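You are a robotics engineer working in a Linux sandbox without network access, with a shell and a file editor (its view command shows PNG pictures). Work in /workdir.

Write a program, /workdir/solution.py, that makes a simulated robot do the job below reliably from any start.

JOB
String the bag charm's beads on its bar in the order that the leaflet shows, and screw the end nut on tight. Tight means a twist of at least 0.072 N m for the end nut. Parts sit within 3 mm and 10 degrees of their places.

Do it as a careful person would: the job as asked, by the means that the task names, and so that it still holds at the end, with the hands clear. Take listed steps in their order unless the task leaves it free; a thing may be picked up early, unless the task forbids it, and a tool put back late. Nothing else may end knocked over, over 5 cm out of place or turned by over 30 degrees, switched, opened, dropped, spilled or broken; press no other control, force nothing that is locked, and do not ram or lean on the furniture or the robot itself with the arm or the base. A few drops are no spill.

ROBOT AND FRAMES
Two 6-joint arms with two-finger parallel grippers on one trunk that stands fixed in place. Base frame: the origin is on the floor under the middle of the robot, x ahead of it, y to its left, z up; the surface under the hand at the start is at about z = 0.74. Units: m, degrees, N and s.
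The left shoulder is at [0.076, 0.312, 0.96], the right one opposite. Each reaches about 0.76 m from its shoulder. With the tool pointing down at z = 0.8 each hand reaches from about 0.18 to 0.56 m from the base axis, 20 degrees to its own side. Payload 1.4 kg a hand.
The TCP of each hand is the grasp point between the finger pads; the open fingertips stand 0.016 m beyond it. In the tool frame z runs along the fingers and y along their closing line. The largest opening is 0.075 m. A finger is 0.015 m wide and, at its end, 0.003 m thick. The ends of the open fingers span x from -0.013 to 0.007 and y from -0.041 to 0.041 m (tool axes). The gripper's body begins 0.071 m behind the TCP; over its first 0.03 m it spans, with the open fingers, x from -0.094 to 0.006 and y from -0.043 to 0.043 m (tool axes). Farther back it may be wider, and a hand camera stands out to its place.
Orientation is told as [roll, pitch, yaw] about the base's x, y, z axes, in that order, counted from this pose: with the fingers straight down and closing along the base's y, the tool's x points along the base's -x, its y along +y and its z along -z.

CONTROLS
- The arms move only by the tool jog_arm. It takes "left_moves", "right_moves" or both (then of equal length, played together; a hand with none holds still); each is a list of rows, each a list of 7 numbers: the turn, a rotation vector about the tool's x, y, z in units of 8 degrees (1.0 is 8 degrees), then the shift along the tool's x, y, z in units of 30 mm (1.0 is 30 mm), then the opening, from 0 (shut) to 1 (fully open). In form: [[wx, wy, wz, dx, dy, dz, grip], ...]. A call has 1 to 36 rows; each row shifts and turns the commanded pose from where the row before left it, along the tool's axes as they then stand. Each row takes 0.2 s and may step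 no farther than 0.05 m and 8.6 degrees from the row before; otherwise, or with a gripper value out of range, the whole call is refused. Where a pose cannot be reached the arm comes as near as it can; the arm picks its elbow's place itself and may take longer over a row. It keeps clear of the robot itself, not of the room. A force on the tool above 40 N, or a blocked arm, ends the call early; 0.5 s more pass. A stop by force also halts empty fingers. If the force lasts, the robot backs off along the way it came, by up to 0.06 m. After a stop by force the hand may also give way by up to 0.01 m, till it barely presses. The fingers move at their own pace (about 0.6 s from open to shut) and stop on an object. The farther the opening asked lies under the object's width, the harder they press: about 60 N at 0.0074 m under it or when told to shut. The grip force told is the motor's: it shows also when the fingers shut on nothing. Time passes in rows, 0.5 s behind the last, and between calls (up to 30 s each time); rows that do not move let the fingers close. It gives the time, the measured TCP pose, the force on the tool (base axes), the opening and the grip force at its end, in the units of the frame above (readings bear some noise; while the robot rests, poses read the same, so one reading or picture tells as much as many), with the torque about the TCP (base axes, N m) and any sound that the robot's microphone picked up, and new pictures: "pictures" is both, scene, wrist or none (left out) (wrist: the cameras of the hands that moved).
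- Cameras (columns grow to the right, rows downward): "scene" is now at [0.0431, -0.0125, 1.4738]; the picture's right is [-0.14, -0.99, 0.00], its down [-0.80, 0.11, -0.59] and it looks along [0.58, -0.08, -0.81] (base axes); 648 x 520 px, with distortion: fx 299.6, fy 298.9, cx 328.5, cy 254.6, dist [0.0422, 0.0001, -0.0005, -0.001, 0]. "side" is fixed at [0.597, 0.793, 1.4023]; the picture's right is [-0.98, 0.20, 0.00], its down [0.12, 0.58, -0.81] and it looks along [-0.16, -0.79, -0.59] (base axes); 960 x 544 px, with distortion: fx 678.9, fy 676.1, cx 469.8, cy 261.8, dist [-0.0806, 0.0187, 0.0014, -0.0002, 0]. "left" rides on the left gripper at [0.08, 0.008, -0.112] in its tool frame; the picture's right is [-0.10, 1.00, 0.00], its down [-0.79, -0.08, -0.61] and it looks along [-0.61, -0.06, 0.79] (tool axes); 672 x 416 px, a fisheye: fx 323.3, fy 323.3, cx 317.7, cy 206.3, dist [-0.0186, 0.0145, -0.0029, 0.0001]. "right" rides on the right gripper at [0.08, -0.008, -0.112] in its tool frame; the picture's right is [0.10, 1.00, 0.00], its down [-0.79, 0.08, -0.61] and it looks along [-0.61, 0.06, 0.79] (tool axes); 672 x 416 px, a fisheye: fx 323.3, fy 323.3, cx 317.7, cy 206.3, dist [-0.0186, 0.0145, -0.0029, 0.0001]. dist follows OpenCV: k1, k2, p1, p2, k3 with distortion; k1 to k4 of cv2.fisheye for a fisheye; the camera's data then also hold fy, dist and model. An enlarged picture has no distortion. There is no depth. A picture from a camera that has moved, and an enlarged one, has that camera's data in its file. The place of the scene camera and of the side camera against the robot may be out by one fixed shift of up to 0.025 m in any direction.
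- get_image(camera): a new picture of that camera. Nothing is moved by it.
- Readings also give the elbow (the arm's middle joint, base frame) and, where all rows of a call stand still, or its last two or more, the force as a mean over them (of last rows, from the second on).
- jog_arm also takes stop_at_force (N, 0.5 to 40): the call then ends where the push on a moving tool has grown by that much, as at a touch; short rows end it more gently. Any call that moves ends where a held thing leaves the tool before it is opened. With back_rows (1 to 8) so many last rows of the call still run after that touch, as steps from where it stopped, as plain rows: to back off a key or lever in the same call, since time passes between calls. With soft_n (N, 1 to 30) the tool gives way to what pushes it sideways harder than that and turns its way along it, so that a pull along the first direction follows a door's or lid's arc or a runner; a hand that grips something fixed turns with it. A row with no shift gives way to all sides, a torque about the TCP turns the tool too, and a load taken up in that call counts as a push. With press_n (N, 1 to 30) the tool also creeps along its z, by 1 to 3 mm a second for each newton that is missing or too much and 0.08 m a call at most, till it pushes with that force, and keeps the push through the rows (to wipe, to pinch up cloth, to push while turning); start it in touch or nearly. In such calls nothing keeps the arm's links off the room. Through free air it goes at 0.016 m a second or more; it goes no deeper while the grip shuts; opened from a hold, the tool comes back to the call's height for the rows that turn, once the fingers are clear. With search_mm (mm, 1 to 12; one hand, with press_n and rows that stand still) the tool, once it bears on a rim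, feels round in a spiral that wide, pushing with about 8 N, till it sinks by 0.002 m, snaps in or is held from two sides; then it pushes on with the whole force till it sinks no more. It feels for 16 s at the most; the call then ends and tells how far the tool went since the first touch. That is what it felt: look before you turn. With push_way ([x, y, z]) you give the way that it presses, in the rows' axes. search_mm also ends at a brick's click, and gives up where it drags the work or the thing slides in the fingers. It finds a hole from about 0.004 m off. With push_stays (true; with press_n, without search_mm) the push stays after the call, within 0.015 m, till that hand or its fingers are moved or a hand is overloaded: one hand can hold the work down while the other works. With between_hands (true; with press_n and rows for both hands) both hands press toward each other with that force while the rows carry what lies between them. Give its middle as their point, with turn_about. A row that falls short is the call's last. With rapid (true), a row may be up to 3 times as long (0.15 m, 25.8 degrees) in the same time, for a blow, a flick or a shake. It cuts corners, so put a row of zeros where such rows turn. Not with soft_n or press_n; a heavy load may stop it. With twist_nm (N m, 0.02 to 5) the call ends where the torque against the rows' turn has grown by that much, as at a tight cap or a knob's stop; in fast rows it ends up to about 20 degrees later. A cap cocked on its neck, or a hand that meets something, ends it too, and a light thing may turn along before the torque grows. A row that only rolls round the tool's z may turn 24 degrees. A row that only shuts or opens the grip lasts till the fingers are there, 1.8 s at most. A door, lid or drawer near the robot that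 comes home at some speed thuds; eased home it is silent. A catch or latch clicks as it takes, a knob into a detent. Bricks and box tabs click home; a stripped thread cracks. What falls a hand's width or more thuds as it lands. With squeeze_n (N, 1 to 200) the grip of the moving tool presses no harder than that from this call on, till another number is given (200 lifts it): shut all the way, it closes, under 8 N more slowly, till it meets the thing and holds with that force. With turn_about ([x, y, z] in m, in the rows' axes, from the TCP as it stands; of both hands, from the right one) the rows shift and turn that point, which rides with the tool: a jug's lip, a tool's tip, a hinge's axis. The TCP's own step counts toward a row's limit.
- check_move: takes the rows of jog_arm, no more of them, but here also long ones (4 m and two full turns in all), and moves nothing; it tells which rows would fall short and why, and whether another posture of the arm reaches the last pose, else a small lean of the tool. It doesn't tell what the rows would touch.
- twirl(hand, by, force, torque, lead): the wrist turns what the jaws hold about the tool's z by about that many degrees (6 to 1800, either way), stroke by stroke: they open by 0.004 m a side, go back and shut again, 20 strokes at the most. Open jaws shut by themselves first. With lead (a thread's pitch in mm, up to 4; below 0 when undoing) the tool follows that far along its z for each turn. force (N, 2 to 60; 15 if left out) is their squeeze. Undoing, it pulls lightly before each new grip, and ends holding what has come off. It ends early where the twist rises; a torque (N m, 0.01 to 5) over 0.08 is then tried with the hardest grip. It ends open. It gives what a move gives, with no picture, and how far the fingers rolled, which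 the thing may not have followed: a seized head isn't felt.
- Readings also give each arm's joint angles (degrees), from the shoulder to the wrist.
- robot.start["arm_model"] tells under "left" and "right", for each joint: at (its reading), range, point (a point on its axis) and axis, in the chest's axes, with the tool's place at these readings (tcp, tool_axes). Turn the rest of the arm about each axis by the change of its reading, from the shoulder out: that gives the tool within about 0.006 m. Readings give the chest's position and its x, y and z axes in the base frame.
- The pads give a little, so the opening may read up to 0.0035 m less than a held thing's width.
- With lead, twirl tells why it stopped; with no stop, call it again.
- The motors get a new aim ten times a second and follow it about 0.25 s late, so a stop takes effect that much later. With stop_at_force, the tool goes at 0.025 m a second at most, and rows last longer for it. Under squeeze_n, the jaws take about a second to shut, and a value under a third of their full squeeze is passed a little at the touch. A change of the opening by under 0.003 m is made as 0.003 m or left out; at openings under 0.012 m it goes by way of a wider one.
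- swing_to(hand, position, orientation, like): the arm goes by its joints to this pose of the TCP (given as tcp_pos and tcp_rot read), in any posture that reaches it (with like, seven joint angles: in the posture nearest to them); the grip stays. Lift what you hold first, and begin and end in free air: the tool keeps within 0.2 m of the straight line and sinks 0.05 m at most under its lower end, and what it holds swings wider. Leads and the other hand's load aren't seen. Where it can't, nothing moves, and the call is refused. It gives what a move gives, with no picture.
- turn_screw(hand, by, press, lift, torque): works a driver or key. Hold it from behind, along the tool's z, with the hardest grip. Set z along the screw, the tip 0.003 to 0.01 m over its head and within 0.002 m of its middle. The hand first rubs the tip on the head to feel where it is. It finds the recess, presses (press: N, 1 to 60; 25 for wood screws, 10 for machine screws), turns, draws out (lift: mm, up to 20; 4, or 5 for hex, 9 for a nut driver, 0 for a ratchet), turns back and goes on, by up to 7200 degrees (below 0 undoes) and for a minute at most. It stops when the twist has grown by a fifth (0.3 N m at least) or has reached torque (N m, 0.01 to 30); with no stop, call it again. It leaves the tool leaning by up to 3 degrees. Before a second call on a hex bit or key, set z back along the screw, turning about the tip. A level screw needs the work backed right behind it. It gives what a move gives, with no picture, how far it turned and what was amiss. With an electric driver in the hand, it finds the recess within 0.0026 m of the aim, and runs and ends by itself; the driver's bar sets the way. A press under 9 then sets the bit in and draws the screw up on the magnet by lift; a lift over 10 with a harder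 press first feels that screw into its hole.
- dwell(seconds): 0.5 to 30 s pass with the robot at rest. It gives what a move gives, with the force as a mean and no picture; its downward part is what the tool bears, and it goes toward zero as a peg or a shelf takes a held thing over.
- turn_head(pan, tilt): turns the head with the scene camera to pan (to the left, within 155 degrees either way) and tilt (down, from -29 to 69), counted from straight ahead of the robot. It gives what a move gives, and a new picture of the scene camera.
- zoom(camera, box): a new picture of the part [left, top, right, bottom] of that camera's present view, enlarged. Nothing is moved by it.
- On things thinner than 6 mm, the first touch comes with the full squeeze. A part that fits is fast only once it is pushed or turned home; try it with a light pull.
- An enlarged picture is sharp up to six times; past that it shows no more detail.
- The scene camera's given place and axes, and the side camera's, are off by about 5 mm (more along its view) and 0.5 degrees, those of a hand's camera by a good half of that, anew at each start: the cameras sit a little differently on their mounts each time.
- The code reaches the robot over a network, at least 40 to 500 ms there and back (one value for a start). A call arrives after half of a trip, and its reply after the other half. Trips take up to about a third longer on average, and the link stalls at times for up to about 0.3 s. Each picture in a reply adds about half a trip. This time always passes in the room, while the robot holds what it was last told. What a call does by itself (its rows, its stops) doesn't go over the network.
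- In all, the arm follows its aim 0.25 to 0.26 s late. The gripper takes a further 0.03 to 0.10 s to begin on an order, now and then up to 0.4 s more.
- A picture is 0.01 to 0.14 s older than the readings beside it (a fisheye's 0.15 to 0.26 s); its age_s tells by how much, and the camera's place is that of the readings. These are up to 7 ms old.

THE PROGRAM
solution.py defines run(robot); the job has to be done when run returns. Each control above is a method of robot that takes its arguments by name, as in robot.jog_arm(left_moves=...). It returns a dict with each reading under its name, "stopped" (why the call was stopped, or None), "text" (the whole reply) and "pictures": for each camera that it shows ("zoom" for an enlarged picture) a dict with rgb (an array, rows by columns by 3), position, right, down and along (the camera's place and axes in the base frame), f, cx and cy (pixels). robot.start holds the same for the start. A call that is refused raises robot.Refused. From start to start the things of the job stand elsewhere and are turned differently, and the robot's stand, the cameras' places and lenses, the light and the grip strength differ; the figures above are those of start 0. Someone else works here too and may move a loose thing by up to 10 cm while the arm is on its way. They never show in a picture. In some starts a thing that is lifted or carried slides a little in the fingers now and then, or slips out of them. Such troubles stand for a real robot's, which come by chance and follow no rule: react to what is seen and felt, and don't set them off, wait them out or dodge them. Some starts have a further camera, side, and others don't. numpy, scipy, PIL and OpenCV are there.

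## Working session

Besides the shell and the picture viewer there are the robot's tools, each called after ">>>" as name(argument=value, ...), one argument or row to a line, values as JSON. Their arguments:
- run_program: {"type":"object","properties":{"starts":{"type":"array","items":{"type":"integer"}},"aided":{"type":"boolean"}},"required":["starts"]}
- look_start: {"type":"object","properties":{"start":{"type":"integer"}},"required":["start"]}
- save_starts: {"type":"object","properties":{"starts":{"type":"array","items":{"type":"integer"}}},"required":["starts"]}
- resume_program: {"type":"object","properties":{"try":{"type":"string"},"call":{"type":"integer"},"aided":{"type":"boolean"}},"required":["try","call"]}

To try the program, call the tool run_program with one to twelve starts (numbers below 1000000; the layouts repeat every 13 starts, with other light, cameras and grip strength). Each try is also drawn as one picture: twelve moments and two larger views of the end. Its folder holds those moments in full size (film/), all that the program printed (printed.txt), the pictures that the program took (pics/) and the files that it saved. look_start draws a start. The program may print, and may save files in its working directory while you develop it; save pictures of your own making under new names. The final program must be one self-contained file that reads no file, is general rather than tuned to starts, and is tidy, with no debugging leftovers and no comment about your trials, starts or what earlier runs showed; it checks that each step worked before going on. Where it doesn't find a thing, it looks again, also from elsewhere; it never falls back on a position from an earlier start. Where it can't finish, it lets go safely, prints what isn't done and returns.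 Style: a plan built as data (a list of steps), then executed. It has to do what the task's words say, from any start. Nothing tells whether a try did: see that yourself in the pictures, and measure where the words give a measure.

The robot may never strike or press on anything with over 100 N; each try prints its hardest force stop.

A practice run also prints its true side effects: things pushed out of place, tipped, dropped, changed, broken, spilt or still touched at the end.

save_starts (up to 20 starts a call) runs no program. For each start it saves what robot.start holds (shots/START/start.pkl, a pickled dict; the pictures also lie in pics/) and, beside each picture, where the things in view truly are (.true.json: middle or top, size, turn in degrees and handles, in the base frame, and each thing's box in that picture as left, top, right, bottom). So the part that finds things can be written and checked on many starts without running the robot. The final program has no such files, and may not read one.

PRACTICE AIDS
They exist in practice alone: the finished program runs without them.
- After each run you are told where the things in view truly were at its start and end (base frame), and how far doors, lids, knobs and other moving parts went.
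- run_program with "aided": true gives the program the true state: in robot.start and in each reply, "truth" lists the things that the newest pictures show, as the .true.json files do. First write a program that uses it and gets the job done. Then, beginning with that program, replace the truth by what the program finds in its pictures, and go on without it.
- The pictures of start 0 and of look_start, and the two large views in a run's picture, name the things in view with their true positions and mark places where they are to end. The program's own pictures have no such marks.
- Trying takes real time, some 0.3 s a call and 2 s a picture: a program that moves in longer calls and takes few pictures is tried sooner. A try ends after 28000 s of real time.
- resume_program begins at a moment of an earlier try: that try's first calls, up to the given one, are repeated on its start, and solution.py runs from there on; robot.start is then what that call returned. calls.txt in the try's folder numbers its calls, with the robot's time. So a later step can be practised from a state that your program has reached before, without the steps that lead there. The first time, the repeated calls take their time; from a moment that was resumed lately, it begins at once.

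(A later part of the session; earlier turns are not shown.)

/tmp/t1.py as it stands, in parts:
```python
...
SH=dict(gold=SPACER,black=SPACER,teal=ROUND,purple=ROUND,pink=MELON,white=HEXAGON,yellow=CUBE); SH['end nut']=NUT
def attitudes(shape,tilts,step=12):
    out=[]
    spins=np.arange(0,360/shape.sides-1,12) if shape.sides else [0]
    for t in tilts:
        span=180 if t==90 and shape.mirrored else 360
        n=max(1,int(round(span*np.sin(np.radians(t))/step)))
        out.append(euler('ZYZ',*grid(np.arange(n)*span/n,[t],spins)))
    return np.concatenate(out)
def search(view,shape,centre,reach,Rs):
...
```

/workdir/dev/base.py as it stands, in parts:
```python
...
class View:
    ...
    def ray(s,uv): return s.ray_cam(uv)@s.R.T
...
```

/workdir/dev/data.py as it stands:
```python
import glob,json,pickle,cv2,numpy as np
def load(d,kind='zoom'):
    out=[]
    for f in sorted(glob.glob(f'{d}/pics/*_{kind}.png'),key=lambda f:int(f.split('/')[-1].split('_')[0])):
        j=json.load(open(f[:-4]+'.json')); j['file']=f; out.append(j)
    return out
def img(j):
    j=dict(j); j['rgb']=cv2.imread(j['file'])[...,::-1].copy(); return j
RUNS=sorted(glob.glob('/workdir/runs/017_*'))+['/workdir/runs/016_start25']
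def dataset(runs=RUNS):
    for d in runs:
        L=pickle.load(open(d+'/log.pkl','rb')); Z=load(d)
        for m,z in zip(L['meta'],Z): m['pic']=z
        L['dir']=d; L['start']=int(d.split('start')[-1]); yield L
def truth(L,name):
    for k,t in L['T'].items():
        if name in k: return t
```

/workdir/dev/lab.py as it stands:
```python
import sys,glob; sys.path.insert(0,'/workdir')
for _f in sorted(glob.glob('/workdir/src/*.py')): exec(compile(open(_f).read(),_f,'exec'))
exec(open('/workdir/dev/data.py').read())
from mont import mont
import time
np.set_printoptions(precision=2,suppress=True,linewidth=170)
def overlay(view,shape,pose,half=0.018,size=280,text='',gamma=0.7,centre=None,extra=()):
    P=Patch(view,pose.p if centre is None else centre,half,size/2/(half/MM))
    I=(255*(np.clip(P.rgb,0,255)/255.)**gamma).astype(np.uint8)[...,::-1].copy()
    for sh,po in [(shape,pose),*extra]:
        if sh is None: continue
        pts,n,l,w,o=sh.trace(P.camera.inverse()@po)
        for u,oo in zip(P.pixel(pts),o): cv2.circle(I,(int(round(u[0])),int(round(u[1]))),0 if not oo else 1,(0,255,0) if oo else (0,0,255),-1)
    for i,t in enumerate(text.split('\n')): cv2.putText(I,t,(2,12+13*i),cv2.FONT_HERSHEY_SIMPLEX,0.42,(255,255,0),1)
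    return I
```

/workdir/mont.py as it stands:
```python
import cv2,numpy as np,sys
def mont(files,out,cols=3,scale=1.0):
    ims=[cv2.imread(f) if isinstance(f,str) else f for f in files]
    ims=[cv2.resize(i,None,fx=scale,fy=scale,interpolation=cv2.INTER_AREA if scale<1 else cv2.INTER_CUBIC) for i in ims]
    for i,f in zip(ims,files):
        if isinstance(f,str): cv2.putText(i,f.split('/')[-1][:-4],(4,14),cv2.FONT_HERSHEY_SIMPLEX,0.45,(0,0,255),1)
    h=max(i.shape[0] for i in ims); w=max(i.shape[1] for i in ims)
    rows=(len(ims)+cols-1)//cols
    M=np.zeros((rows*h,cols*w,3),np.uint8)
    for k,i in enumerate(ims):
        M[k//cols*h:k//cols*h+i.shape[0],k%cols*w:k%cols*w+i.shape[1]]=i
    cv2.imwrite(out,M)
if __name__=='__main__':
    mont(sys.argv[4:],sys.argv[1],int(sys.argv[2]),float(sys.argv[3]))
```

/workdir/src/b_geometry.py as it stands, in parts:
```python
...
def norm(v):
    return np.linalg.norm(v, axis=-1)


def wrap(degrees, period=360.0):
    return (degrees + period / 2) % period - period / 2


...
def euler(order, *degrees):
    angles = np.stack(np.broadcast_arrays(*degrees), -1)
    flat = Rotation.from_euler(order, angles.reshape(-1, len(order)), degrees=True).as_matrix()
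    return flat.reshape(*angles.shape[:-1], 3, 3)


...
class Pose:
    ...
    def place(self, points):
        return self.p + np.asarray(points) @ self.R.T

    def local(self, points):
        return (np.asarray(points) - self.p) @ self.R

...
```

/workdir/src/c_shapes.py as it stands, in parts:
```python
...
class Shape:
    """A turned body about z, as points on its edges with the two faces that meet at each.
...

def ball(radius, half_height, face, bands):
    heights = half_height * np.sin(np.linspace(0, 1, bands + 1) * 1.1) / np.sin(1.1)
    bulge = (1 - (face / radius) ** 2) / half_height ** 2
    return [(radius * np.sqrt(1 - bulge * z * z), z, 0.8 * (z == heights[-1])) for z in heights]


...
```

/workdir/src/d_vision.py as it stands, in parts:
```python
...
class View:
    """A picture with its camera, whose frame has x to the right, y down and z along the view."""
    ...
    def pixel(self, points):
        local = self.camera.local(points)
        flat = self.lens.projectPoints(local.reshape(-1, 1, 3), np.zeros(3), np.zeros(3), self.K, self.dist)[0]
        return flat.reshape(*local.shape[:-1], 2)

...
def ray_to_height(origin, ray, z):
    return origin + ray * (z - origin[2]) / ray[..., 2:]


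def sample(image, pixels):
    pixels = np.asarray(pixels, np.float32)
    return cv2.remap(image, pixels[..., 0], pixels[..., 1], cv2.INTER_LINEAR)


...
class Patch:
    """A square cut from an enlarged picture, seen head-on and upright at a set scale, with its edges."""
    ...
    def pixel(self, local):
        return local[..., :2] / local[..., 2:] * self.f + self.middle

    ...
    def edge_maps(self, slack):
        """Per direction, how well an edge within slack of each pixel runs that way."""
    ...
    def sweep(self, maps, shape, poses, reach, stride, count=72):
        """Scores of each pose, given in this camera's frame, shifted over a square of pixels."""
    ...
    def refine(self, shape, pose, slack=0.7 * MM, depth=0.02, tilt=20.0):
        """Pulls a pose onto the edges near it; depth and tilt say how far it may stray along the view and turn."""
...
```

View /tmp/m1.png

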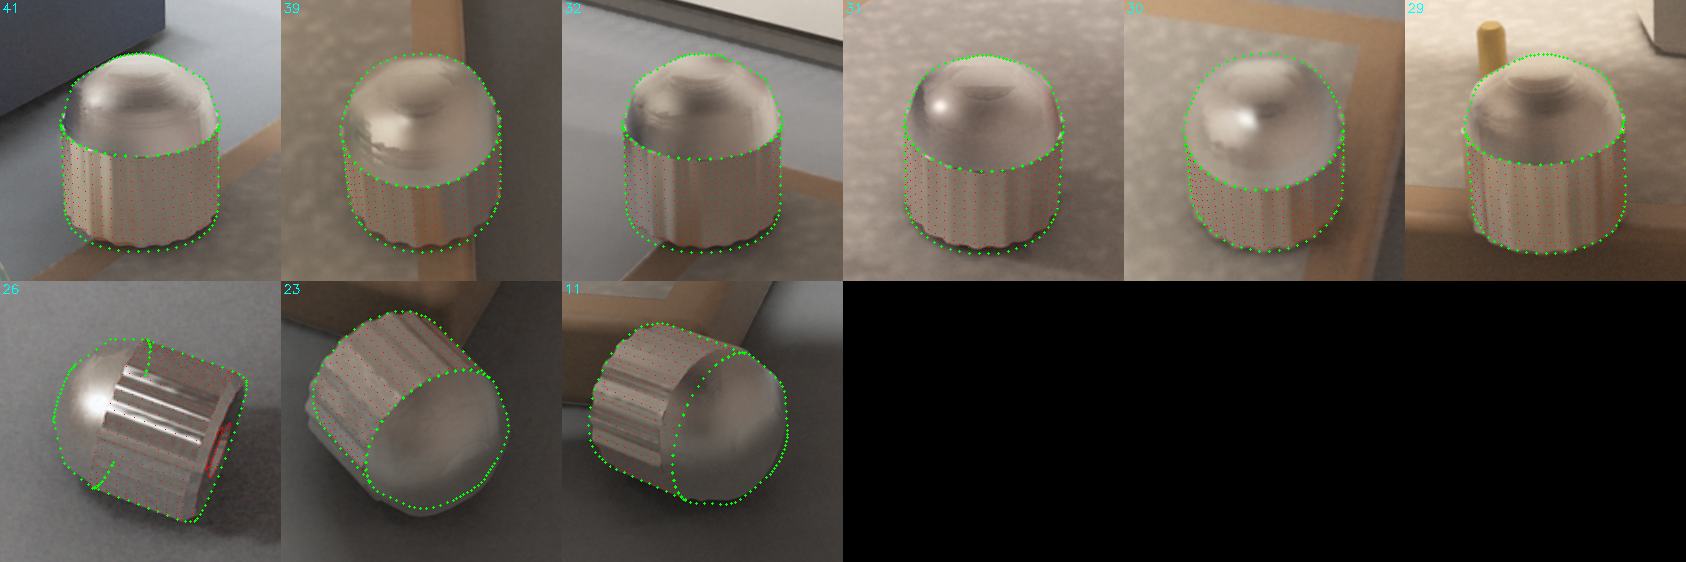

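```bash
cd /workdir && cat > /tmp/t4.py <<'E'
exec(open('/tmp/t1.py').read().split("if __name__")[0])
out=pickle.load(open('/tmp/fits.pkl','rb'))
def mk(a,rib=0.1): return Shape([(a[0],a[11],.5),(8.1,a[1],.0),(8.1,a[2],0.0),(a[3],a[2]+.5,.0),(a[4],a[5],0),(a[6],a[7],0),(0.1,a[12],0)],[(a[8],a[11],.6),(a[9],a[10],.8)],ribs=[0,rib,0,0,0,0])
def mk(a,rib=0.1): return Shape([(a[0],a[11],.5),(a[13],a[1],.0),(8.1,a[1]+.8,0),(8.1,a[2]-.8,0),(a[3],a[2],.9),(a[4],a[5],0),(a[6],a[7],0),(0.1,a[12],0)],[(a[8],a[11],.6),(a[9],a[10],.8)],ribs=[0,0,rib,0,0,0,0])
a=np.array([7.1,-7.6,2.1,7.7,6.6,5.6,3.2,8.1,2.9,2.2,-7.9,-8.5,8.6,7.8]); sh=mk(a); data=[]
for o in out:
    if o['m']['name']=='end nut':
        v=View(img(o['m']['pic'])); t=o['t']; c=np.array(t['centre'])
        f=max((search(v,sh,v.camera.p+(c-v.camera.p)*s,0.02,attitudes(sh,[t['tilt']])) for s in (0.97,1,1.03)),key=lambda f:f.score)
        data.append([Patch(v,f.pose.p,0.02,6.0),f.pose,t,o])
def ev(a): 
    sh=mk(a); fs=[P.refine(sh,p,slack=0.4*MM) for P,p,_,_ in data]; return np.mean([f.score for f in fs]),fs
best,fs=ev(a); print(len(data),best)
for step in (0.3,0.3,0.15,0.15,0.07):
    for i in range(len(a)):
        for sg in (1,-1):
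            b=a.copy(); b[i]+=sg*step
            if b[3]>8 or b[13]>8.1: continue
            s,g=ev(b)
            if s>best+0.02: best,a,fs=s,b,g; break
    for d,f in zip(data,fs): d[1]=f.pose
e=[(norm(f.pose.p-d[0].camera.p)-norm(np.array(d[2]['centre'])-d[0].camera.p))*1e3 for d,f in zip(data,fs)]
print(round(best,1),a,'depth err',np.median(e).round(1),np.std(e).round(1))
o=np.argsort([-f.score for f in fs]); print([round(fs[i].score) for i in o])
mont([overlay(View(img(data[i][3]['m']['pic'])),mk(a,0),fs[i].pose,half=0.014,text=f"{fs[i].score:.0f}") for i in [*o[:18:3],*o[-6:]]][:12],'/tmp/m1.png',6,1)
E
python /tmp/t4.py
```

```text
26 21.769119498303777
24.5 [ 6.95 -7.97  2.25  7.85  6.9   5.6   3.5   8.1   2.9   2.2  -7.97 -8.65  8.3   7.8 ] depth err -2.3 3.5
[39, 35, 33, 33, 32, 32, 31, 31, 29, 27, 26, 26, 24, 23, 23, 22, 22, 21, 19, 18, 17, 16, 15, 15, 15, 13]
```

View /tmp/m1.png

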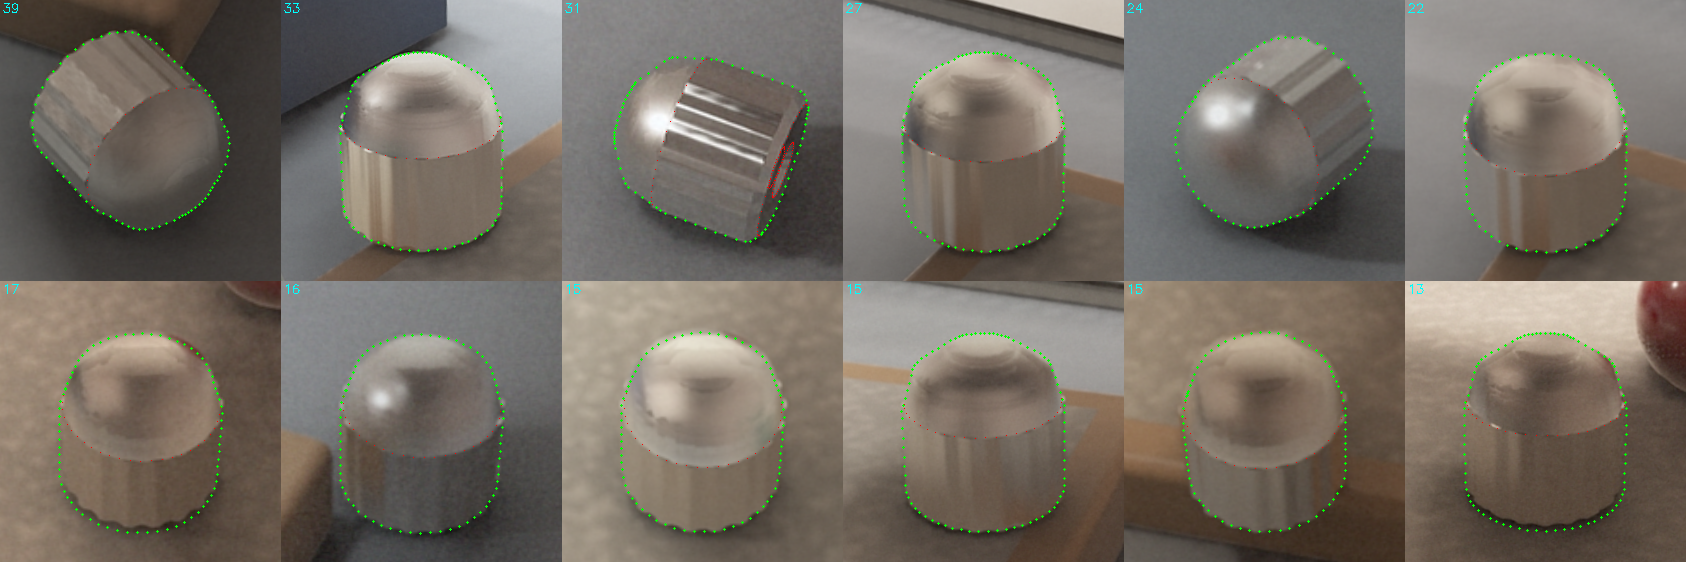

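```bash
cd /workdir && python - <<'E'
s=open('src/c_shapes.py').read()
s=s[:s.index('def ball(')]+'''SPACER = Shape([(8.0, 3.5, 0.7), (6.5, 5.0, 0.7)], [(3.2, 5.0, 0.7), (2.55, 4.3, 0.7)], mirrored=True)
ROUND = Shape([(9.95, 0, 0), (9.55, 2.8, 0), (8.55, 5.2, 0), (6.9, 7.15, 0), (5.35, 8.45, 0.8)],
              [(3.2, 8.45, 0.7), (2.5, 7.8, 0.7)], mirrored=True)
MELON = Shape([(13.5, 0, 0), (13.0, 3.4, 0), (11.9, 6.4, 0), (9.8, 8.8, 0), (8.45, 10.55, 0.8)],
              [(3.2, 10.55, 0.7), (2.45, 9.95, 0.7)], sides=10, ribs=0.15, mirrored=True)
HEXAGON = Shape([(10.5, 5.55, 0.6), (8.45, 7.55, 0.6)], [(3.2, 7.55, 0.7), (2.4, 6.95, 0.7)],
                sides=6, ribs=0.6, mirrored=True)
CUBE = Shape([(11.5, 6.45, 0.5), (10.0, 8.0, 0.5)], [(3.55, 8.0, 0.7), (2.85, 7.4, 0.7)],
             sides=4, ribs=0.7, mirrored=True)
NUT = Shape([(7.05, -8.55, 0.5), (7.9, -7.85, 0), (8.2, -7.05, 0), (8.2, 1.65, 0), (7.9, 2.45, 0.9), (6.95, 5.85, 0),
             (3.55, 8.35, 0), (0.1, 8.6, 0)], [(2.9, -8.55, 0.6), (2.2, -7.9, 0.8)], ribs=[0, 0, 0.1, 0, 0, 0, 0])
'''
open('src/c_shapes.py','w').write(s)
E
cat > /tmp/t5.py <<'E'
exec(open('/tmp/t1.py').read().split("if __name__")[0])
SH['red']=ROUND; SH['green']=HEXAGON
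def colours(v,sh,pose):
    P=Patch(v,pose.p,0.022,2.0); m=np.zeros(P.shown.shape,np.uint8)
    cv2.fillConvexPoly(m,cv2.convexHull(P.pixel(P.camera.local(pose.place(sh.corners))).round().astype(np.int32)),1)
    i=cv2.erode(m,np.ones((5,5)))>0; o=(cv2.dilate(m,np.ones((19,19)))>0)&(cv2.dilate(m,np.ones((5,5)))==0)
    return np.median(P.rgb[i],0),np.median(P.rgb[o],0)
rows=[]; ims=[]; SC={}
for L in dataset():
    tiles=[View(img(m['pic'])) for m in L['meta'] if m['what']=='tile']; ov=View(img(L['meta'][0]['pic']))
    grey=np.median(ov.rgb[300:450,100:550].reshape(-1,3),0)
    def tile(c): return min(tiles,key=lambda v:np.abs((v.pixel(c)-[324,260])/[324,260]).max())
    def fit(n,off,reach):
        t=truth(L,n); c=np.array(t['centre'])+off; v=tile(c); sh=SH[n]
        tilt=t['tilt'] if n=='end nut' else min(t['tilt'],180-t['tilt']); Rs=attitudes(sh,[tilt])
        P=Patch(v,c,reach+0.02,2.2,0.9); maps=P.edge_maps(0.45*MM)
        sc,o=P.sweep(maps,sh,[Pose(np.array([0,0,P.distance]),P.camera.R.T@R) for R in Rs],reach,1)
        k,y,x=np.unravel_index(sc.argmax(),sc.shape)
        p=ray_to_height(v.camera.p,P.camera.R@P.ray([P.middle+o[x],P.middle+o[y]]),c[2])
        return v,Pose(p,Rs[k]),sc.max(),p-t['centre']
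    off=fit('pink',np.zeros(3),0.03)[3]
    for n in SH:
        if truth(L,n) is None: continue
        v,pose,s,e=fit(n,off,0.012); i,o=colours(v,SH[n],pose); rows.append((n,'scene',L['start'],s,i,o,grey)); SC[L['start'],n]=pose.p
        if n in('gold','white','black','end nut'): ims.append((n,overlay(v,None,pose,half=0.022,size=128,gamma=1,text=f"{s:.0f}")))
for o in pickle.load(open('/tmp/fits.pkl','rb')):
    if o['fit'][2]>10:
        v=View(img(o['m']['pic'])); i,r=colours(v,SH[o['m']['name']],Pose(*o['fit'][:2])); rows.append((o['m']['name'],'wrist',o['start'],o['fit'][2],i,r,None))
pickle.dump(SC,open('/tmp/sc.pkl','wb'))
def hs(c): h=cv2.cvtColor(np.float32([[c]])/255,cv2.COLOR_RGB2HSV)[0,0]; return wrap(h[0]-120)+120,h[1]
for n in SH:
    for cam in('scene','wrist'):
        R=[r for r in rows if r[:2]==(n,cam)]
        if not R: continue
        H=np.array([hs(r[4]/(r[6]/r[6].mean() if r[6] is not None else 1)) for r in R]); B=[r[4].mean()/r[5].mean() for r in R]
        q=lambda a:np.quantile(a,[0,.1,.5,.9,1])
        print(f'{n:8}{cam} hue',q(H[:,0]).round(),'sat',q(H[:,1]),'rel',q(B),'score',q([r[3] for r in R]).round())
print(np.array([r[6]/r[6].mean() for r in rows if r[0]=='pink' and r[1]=='scene']).T)
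mont([i for k in('gold','white','black','end nut') for n,i in ims if n==k],'/tmp/m1.png',13,1)
E
python /tmp/t5.py
```

```text
gold    scene hue [ 37.  38.  39.  41. 226.] sat [0.   0.54 0.56 0.58 0.59] rel [0.71 0.74 0.76 0.87 1.  ] score [-12.  23.  42.  46.  46.]
gold    wrist hue [30. 32. 34. 36. 37.] sat [0.49 0.59 0.63 0.67 0.69] rel [0.75 0.81 0.86 1.06 1.23] score [22. 32. 50. 56. 58.]
black   scene hue [-46. -39. -12.  -3.   7.] sat [0.09 0.09 0.11 0.12 0.12] rel [0.28 0.29 0.31 0.35 0.35] score [25. 29. 37. 40. 42.]
black   wrist hue [ -5.   4.  20.  27. 243.] sat [0.02 0.06 0.2  0.3  0.33] rel [0.27 0.36 0.46 0.73 0.75] score [19. 27. 38. 48. 55.]
teal    scene hue [172. 174. 175. 176. 176.] sat [0.61 0.65 0.68 0.71 0.71] rel [0.61 0.63 0.71 0.73 0.74] score [23. 25. 29. 34. 35.]
teal    wrist hue [151. 156. 163. 170. 172.] sat [0.34 0.38 0.45 0.53 0.54] rel [0.36 0.45 0.61 0.74 0.9 ] score [29. 31. 37. 46. 50.]
purple  scene hue [268. 269. 271. 273. 275.] sat [0.52 0.54 0.55 0.58 0.58] rel [0.63 0.64 0.68 0.78 0.81] score [24. 25. 31. 37. 38.]
purple  wrist hue [267. 270. 278. 289. 300.] sat [0.39 0.43 0.51 0.54 0.55] rel [0.4  0.57 0.76 0.89 1.  ] score [28. 33. 43. 50. 61.]
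pink    scene hue [-19. -18. -17. -16. -15.] sat [0.48 0.48 0.52 0.54 0.55] rel [0.83 0.85 0.9  0.95 0.97] score [32. 43. 53. 58. 61.]
pink    wrist hue [-14. -13. -10.  -5.  -4.] sat [0.53 0.55 0.58 0.6  0.63] rel [0.64 0.69 0.95 1.06 1.25] score [42. 43. 47. 51. 54.]
white   scene hue [31. 32. 33. 38. 46.] sat [0.04 0.05 0.07 0.1  0.11] rel [1.15 1.21 1.4  1.57 1.64] score [28. 37. 42. 49. 53.]
white   wrist hue [23. 24. 28. 30. 37.] sat [0.15 0.18 0.28 0.34 0.38] rel [0.64 0.79 1.16 1.71 2.  ] score [12. 34. 42. 51. 53.]
yellow  scene hue [44. 45. 48. 50. 52.] sat [0.64 0.72 0.76 0.81 0.83] rel [0.7  0.75 0.87 0.99 1.1 ] score [28. 34. 41. 52. 61.]
yellow  wrist hue [27. 36. 38. 44. 44.] sat [0.62 0.73 0.78 0.83 0.85] rel [0.53 0.78 0.96 1.19 1.32] score [30. 47. 55. 61. 67.]
end nut scene hue [25. 30. 32. 35. 36.] sat [0.1  0.11 0.16 0.23 0.25] rel [0.74 0.76 0.84 0.93 0.99] score [15. 16. 19. 32. 33.]
end nut wrist hue [18. 23. 27. 30. 33.] sat [0.1  0.15 0.24 0.29 0.39] rel [0.76 0.82 0.98 1.63 2.22] score [10. 12. 16. 20. 21.]
red     scene hue [1. 1. 2. 2. 2.] sat [0.71 0.71 0.73 0.74 0.74] rel [0.5  0.52 0.53 0.55 0.58] score [21. 25. 32. 35. 35.]
green   scene hue [100. 101. 102. 103. 104.] sat [0.58 0.58 0.61 0.63 0.63] rel [0.55 0.55 0.57 0.59 0.59] score [40. 40. 44. 50. 51.]
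[[1.05 1.03 0.98 1.05 1.01 0.99 0.99 1.03 1.01 1.04 0.95 1.01 1.12]
 [1.   1.   1.01 1.01 1.   1.   1.01 1.01 1.   0.99 1.01 0.99 0.98]
 [0.94 0.97 1.01 0.94 0.98 1.01 1.   0.96 0.99 0.96 1.03 1.   0.9 ]]
```

View /tmp/m1.png

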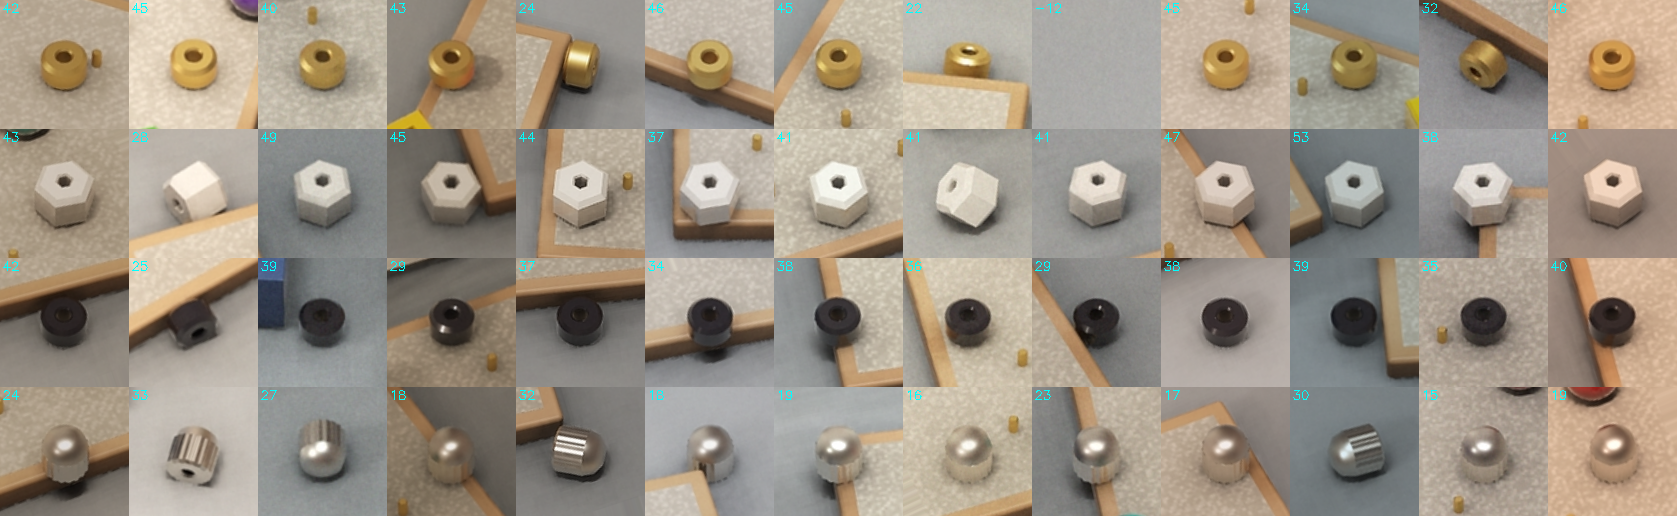

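```bash
cd /workdir && cat > /tmp/t6.py <<'E'
exec(open('/workdir/dev/lab.py').read())
D=list(dataset()); SC=pickle.load(open('/tmp/sc.pkl','rb'))
for L in D:
    for k in ('leaflet',):
        t=truth(L,k)
        if t: print(L['start'],t)
print(truth(D[1],'block'),truth(D[1],'board'),truth(D[1],'charm bar'))
L=D[1]; v=View(img(L['meta'][9]['pic']))
I=cv2.resize(v.rgb[...,::-1],None,fx=1.7,fy=1.7,interpolation=cv2.INTER_CUBIC)
t=truth(L,'board'); off=SC[L['start'],'pink']-truth(L,'pink')['centre']; print(off,t)
tiles=[View(img(m['pic'])) for m in L['meta'] if m['what']=='tile']
c=np.array(t['centre'])+off; w=min(tiles,key=lambda v:np.abs((v.pixel(c)-[324,260])/[324,260]).max())
x,y=np.meshgrid(np.linspace(0.08,-0.08,641),np.linspace(0.1,-0.1,801),indexing='ij')
Pp=np.stack([x,y,0*x],-1)@euler('Z',t['yaw']+90).T+[c[0],c[1],0.752]
J=sample(w.rgb,w.pixel(Pp))[...,::-1].copy()
for k in range(0,801,40): J[:8,k]=0
for k in range(0,641,40): J[k,:8]=0
mont([I,J],'/tmp/m1.png',2,0.85)
E
python /tmp/t6.py
```

```text
39 {'name': 'bag charm leaflet', 'centre': [0.746, -0.113, 0.873], 'size': [0.42, 0.193, 0.265], 'yaw': -92.0, 'tilt': 0, 'foot_top_z': [0.74, 1.005]}
40 {'name': 'bag charm leaflet', 'centre': [0.758, 0.119, 0.873], 'size': [0.42, 0.193, 0.265], 'yaw': -97.0, 'tilt': 0, 'foot_top_z': [0.74, 1.005]}
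41 {'name': 'bag charm leaflet', 'centre': [0.779, 0.12, 0.873], 'size': [0.42, 0.193, 0.265], 'yaw': -82.0, 'tilt': 0, 'foot_top_z': [0.74, 1.005]}
42 {'name': 'bag charm leaflet', 'centre': [0.73, -0.143, 0.873], 'size': [0.42, 0.193, 0.265], 'yaw': -93.0, 'tilt': 0, 'foot_top_z': [0.74, 1.005]}
43 {'name': 'bag charm leaflet', 'centre': [0.769, 0.235, 0.873], 'size': [0.42, 0.193, 0.265], 'yaw': -98.0, 'tilt': 0, 'foot_top_z': [0.74, 1.005]}
44 {'name': 'bag charm leaflet', 'centre': [0.751, -0.054, 0.873], 'size': [0.42, 0.193, 0.265], 'yaw': -87.0, 'tilt': 0, 'foot_top_z': [0.74, 1.005]}
45 {'name': 'bag charm leaflet', 'centre': [0.74, 0.011, 0.873], 'size': [0.42, 0.193, 0.265], 'yaw': -94.0, 'tilt': 0, 'foot_top_z': [0.74, 1.005]}
46 {'name': 'bag charm leaflet', 'centre': [0.781, -0.111, 0.873], 'size': [0.42, 0.193, 0.265], 'yaw': -82.0, 'tilt': 0, 'foot_top_z': [0.74, 1.005]}
47 {'name': 'bag charm leaflet', 'centre': [0.753, 0.045, 0.873], 'size': [0.42, 0.193, 0.265], 'yaw': -87.0, 'tilt': 0, 'foot_top_z': [0.74, 1.005]}
48 {'name': 'bag charm leaflet', 'centre': [0.762, -0.039, 0.873], 'size': [0.42, 0.193, 0.265], 'yaw': -95.0, 'tilt': 0, 'foot_top_z': [0.74, 1.005]}
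49 {'name': 'bag charm leaflet', 'centre': [0.751, 0.141, 0.873], 'size': [0.42, 0.193, 0.265], 'yaw': -86.0, 'tilt': 0, 'foot_top_z': [0.74, 1.005]}
50 {'name': 'bag charm leaflet', 'centre': [0.756, 0.085, 0.873], 'size': [0.42, 0.193, 0.265], 'yaw': -84.0, 'tilt': 0, 'foot_top_z': [0.74, 1.005]}
25 {'name': 'bag charm leaflet', 'centre': [0.804, -0.002, 0.873], 'size': [0.42, 0.193, 0.265], 'yaw': -91.0, 'tilt': 0, 'foot_top_z': [0.74, 1.005]}
{'name': 'beading block', 'centre': [0.55, 0.055, 0.756], 'size': [0.1, 0.08, 0.032], 'yaw': -90.0, 'tilt': 0, 'foot_top_z': [0.74, 0.772]} {'name': 'bead board', 'centre': [0.526, 0.204, 0.749], 'size': [0.16, 0.12, 0.019], 'yaw': -90.0, 'tilt': 0, 'foot_top_z': [0.74, 0.759]} {'name': 'charm bar', 'centre': [0.55, 0.055, 0.819], 'size': [0.024, 0.019, 0.14], 'yaw': -90.0, 'tilt': 0, 'foot_top_z': [0.749, 0.889]}
[ 0. -0.  0.] {'name': 'bead board', 'centre': [0.526, 0.204, 0.749], 'size': [0.16, 0.12, 0.019], 'yaw': -90.0, 'tilt': 0, 'foot_top_z': [0.74, 0.759]}
```

View /tmp/m1.png

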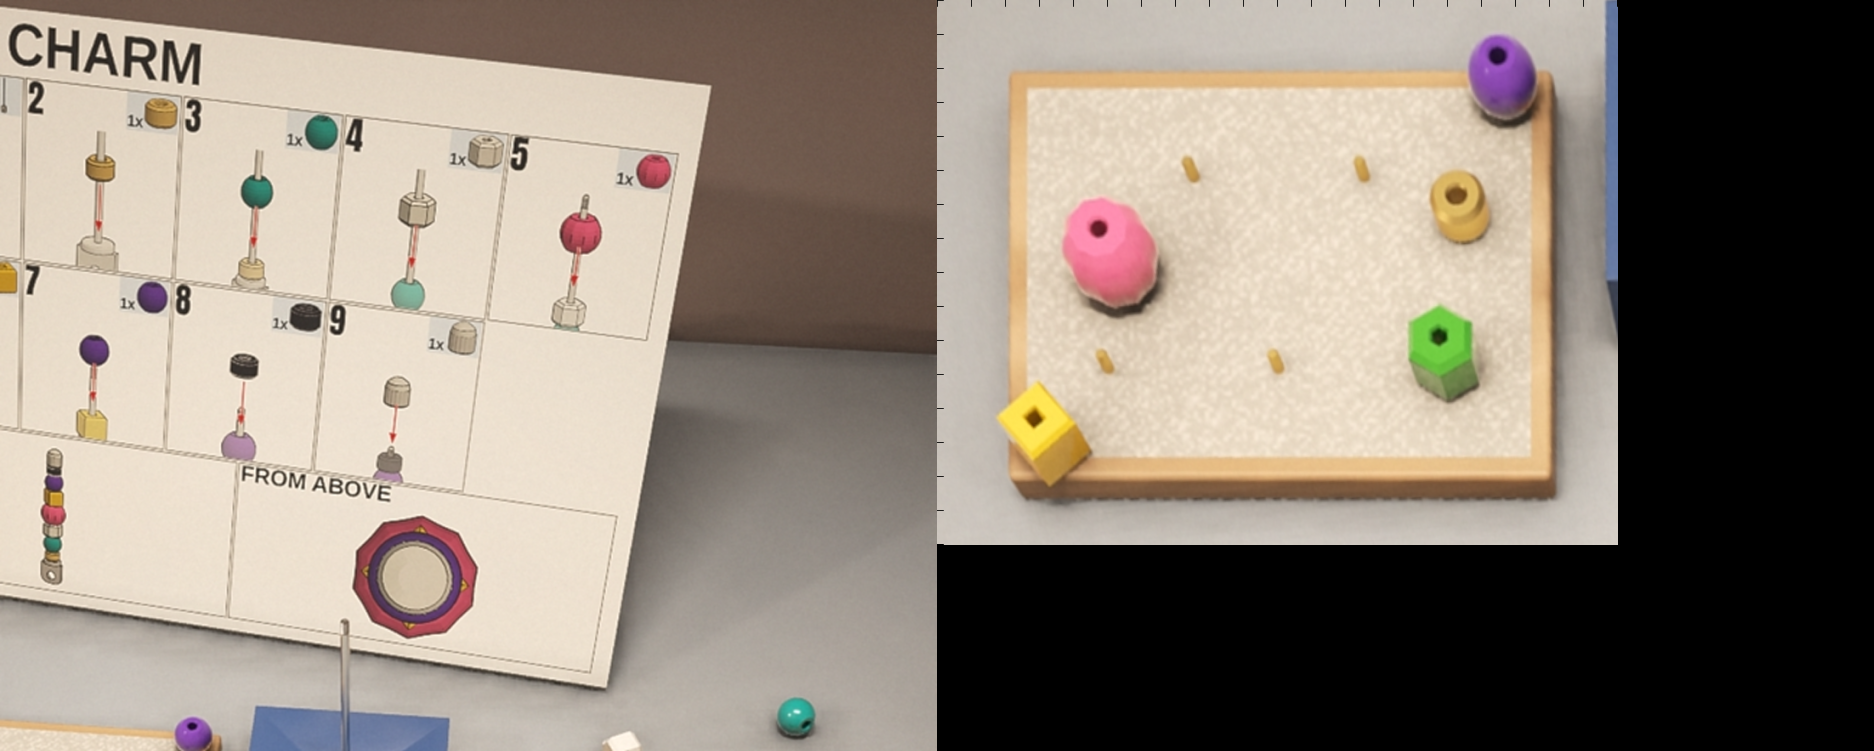

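```bash
cd /workdir && ls . src dev runs | head -120 && cat src/a_head.py src/b_geometry.py
```

```text
.:
dev
mont.py
pics
runs
shots
solution.py
src
start0
zm.py

dev:
aided.py
base.py
data.py
exp1.py
exp10.py
exp11.py
exp2.py
exp3.py
exp4.py
exp5.py
exp6.py
exp7.py
exp8.py
exp9.py
kin.py
lab.py

runs:
002_start0
004_start0
005_start0
005_start1
005_start8
006_start0
007_start0
008_start0
009_start0
010_start0
011_start0
012_start0
013_start0
014_start0
015_start13
015_start14
015_start15
015_start16
015_start17
015_start18
015_start19
015_start20
015_start21
015_start22
015_start23
015_start24
016_start25
017_start39
017_start40
017_start41
017_start42
017_start43
017_start44
017_start45
017_start46
017_start47
017_start48
017_start49
017_start50

src:
a_head.py
b_geometry.py
c_shapes.py
d_vision.py
"""Strings the bag charm's beads on their bar in the leaflet's order and screws the end nut tight."""
from dataclasses import dataclass, replace

import cv2
import numpy as np
from scipy.spatial.transform import Rotation

MM = 0.001
UP = np.array([0.0, 0.0, 1.0])
DOWN = np.diag([-1.0, 1.0, -1.0])


# ---------------------------------------------------------------------------------------------- geometry

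def unit(v):
    v = np.asarray(v, float)
    return v / np.maximum(np.linalg.norm(v, axis=-1, keepdims=True), 1e-12)


def norm(v):
    return np.linalg.norm(v, axis=-1)


def wrap(degrees, period=360.0):
    return (degrees + period / 2) % period - period / 2


def angle_between(a, b):
    return np.degrees(np.arccos(np.clip((unit(a) * unit(b)).sum(-1), -1, 1)))


def azimuth(v):
    return np.degrees(np.arctan2(v[..., 1], v[..., 0]))


def turned(rotation_vector):
    return Rotation.from_rotvec(rotation_vector).as_matrix()


def turn_of(R):
    return Rotation.from_matrix(R).as_rotvec()


def euler(order, *degrees):
    angles = np.stack(np.broadcast_arrays(*degrees), -1)
    flat = Rotation.from_euler(order, angles.reshape(-1, len(order)), degrees=True).as_matrix()
    return flat.reshape(*angles.shape[:-1], 3, 3)


def lean(yaw, tilt):
    """Tool axes with level jaws and the fingers leaning by tilt from straight down toward the bearing yaw."""
    return euler('ZY', yaw, -np.asarray(tilt)) @ DOWN


def grid(*ranges):
    return [g.ravel() for g in np.meshgrid(*ranges, indexing='ij')]


@dataclass
class Pose:
    p: np.ndarray
    R: np.ndarray

    def __matmul__(self, other):
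        return Pose(self.p + self.R @ other.p, self.R @ other.R)

    def inverse(self):
        return Pose(-self.p @ self.R, self.R.T)

    def place(self, points):
        return self.p + np.asarray(points) @ self.R.T

    def local(self, points):
        return (np.asarray(points) - self.p) @ self.R

    def shifted(self, shift):
        return Pose(self.p + shift, self.R)

    def swung(self, centre, rotation_vector):
        turn = turned(rotation_vector)
        return Pose(centre + turn @ (self.p - centre), turn @ self.R)

    @property
    def axis(self):
        return self.R[:, 2]


class Chain:
    """Closed-form kinematics: a turntable, three parallel joints and two wrist joints whose axes meet."""
    JOINTS = [0, 1, 3, 4, 5, 6]
    LEAST_BEND = 14.0

    def __init__(self, start, side):
        model = start['arm_model'][side]
        origin, axes = np.array(start['chest position']), np.array(start['chest axes'])
        self.at = np.array(model['at'])[self.JOINTS]
        self.low, self.high = np.array(model['range'], float)[self.JOINTS].T
        self.points = np.array(model['point'])[self.JOINTS] @ axes + origin
        self.axes = unit(np.array(model['axis'])[self.JOINTS] @ axes)
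        self.tool = Pose(np.array(model['tcp']) @ axes + origin,
                         turned(turn_of((np.array(model['tool_axes']) @ axes).T)))
        self.base = self.points[0]
        wrist = self.points[5] + self.axes[5] * (self.axes[5] @ (self.points[4] - self.points[5]))
        self.wrist = self.tool.local(wrist)
        self.shoulder = self.points[1] - self.base
        self.links = norm(np.diff([*self.points[1:4], wrist], axis=0))
        self.zero = self._angles(self.tool.p, self.tool.R)
        nudged = [self.forward(self.at + step) for step in np.eye(6)]
        self.sense = np.sign(np.diag(wrap(np.array([self._angles(n.p, n.R) for n in nudged]) - self.zero)))
        self.low[2] = self.at[2] - self.zero[2] + self.LEAST_BEND

    def frames(self, q):
        frames = [Pose(np.zeros(3), np.eye(3))]
        for turn, point in zip(turned(self.axes * np.radians(q - self.at)[:, None]), self.points):
            frames.append(frames[-1] @ Pose(point - turn @ point, turn))
        return frames

    def forward(self, q):
        return self.frames(q)[-1] @ self.tool

    def _angles(self, p, R):
        w = p + R @ self.wrist - self.base
        turn = np.arctan2(w[..., 1], w[..., 0])
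        out = np.stack([np.cos(turn), np.sin(turn), 0 * turn], -1)
        side = np.cross(UP, out)
        z = R[..., 2]
        pitch = np.arctan2(z[..., 2], (z * out).sum(-1))
        swing = np.arcsin(np.clip((z * side).sum(-1), -1, 1))
        roll = np.arctan2(-(R[..., 0] * side).sum(-1), (R[..., 1] * side).sum(-1))
        upper, fore, hand = self.links
        r = np.hypot(w[..., 0], w[..., 1]) - np.hypot(*self.shoulder[:2]) - hand * np.cos(pitch)
        h = w[..., 2] - self.shoulder[2] - hand * np.sin(pitch)
        bend = np.arccos(np.clip((r * r + h * h - upper ** 2 - fore ** 2) / (2 * upper * fore), -1, 1))
        lift = np.arctan2(h, r) + np.arctan2(fore * np.sin(bend), upper + fore * np.cos(bend))
        return np.degrees(np.stack([turn, lift, bend, pitch - lift + bend, swing, roll], -1))

    def inverse(self, p, R):
        return self.at + self.sense * wrap(self._angles(p, R) - self.zero)

    def margin(self, p, R):
        """Degrees left to the nearest joint limit; below zero where the pose is out of reach."""
        q = self.inverse(p, R)
        return np.minimum(q - self.low, self.high - q).min(-1)
```

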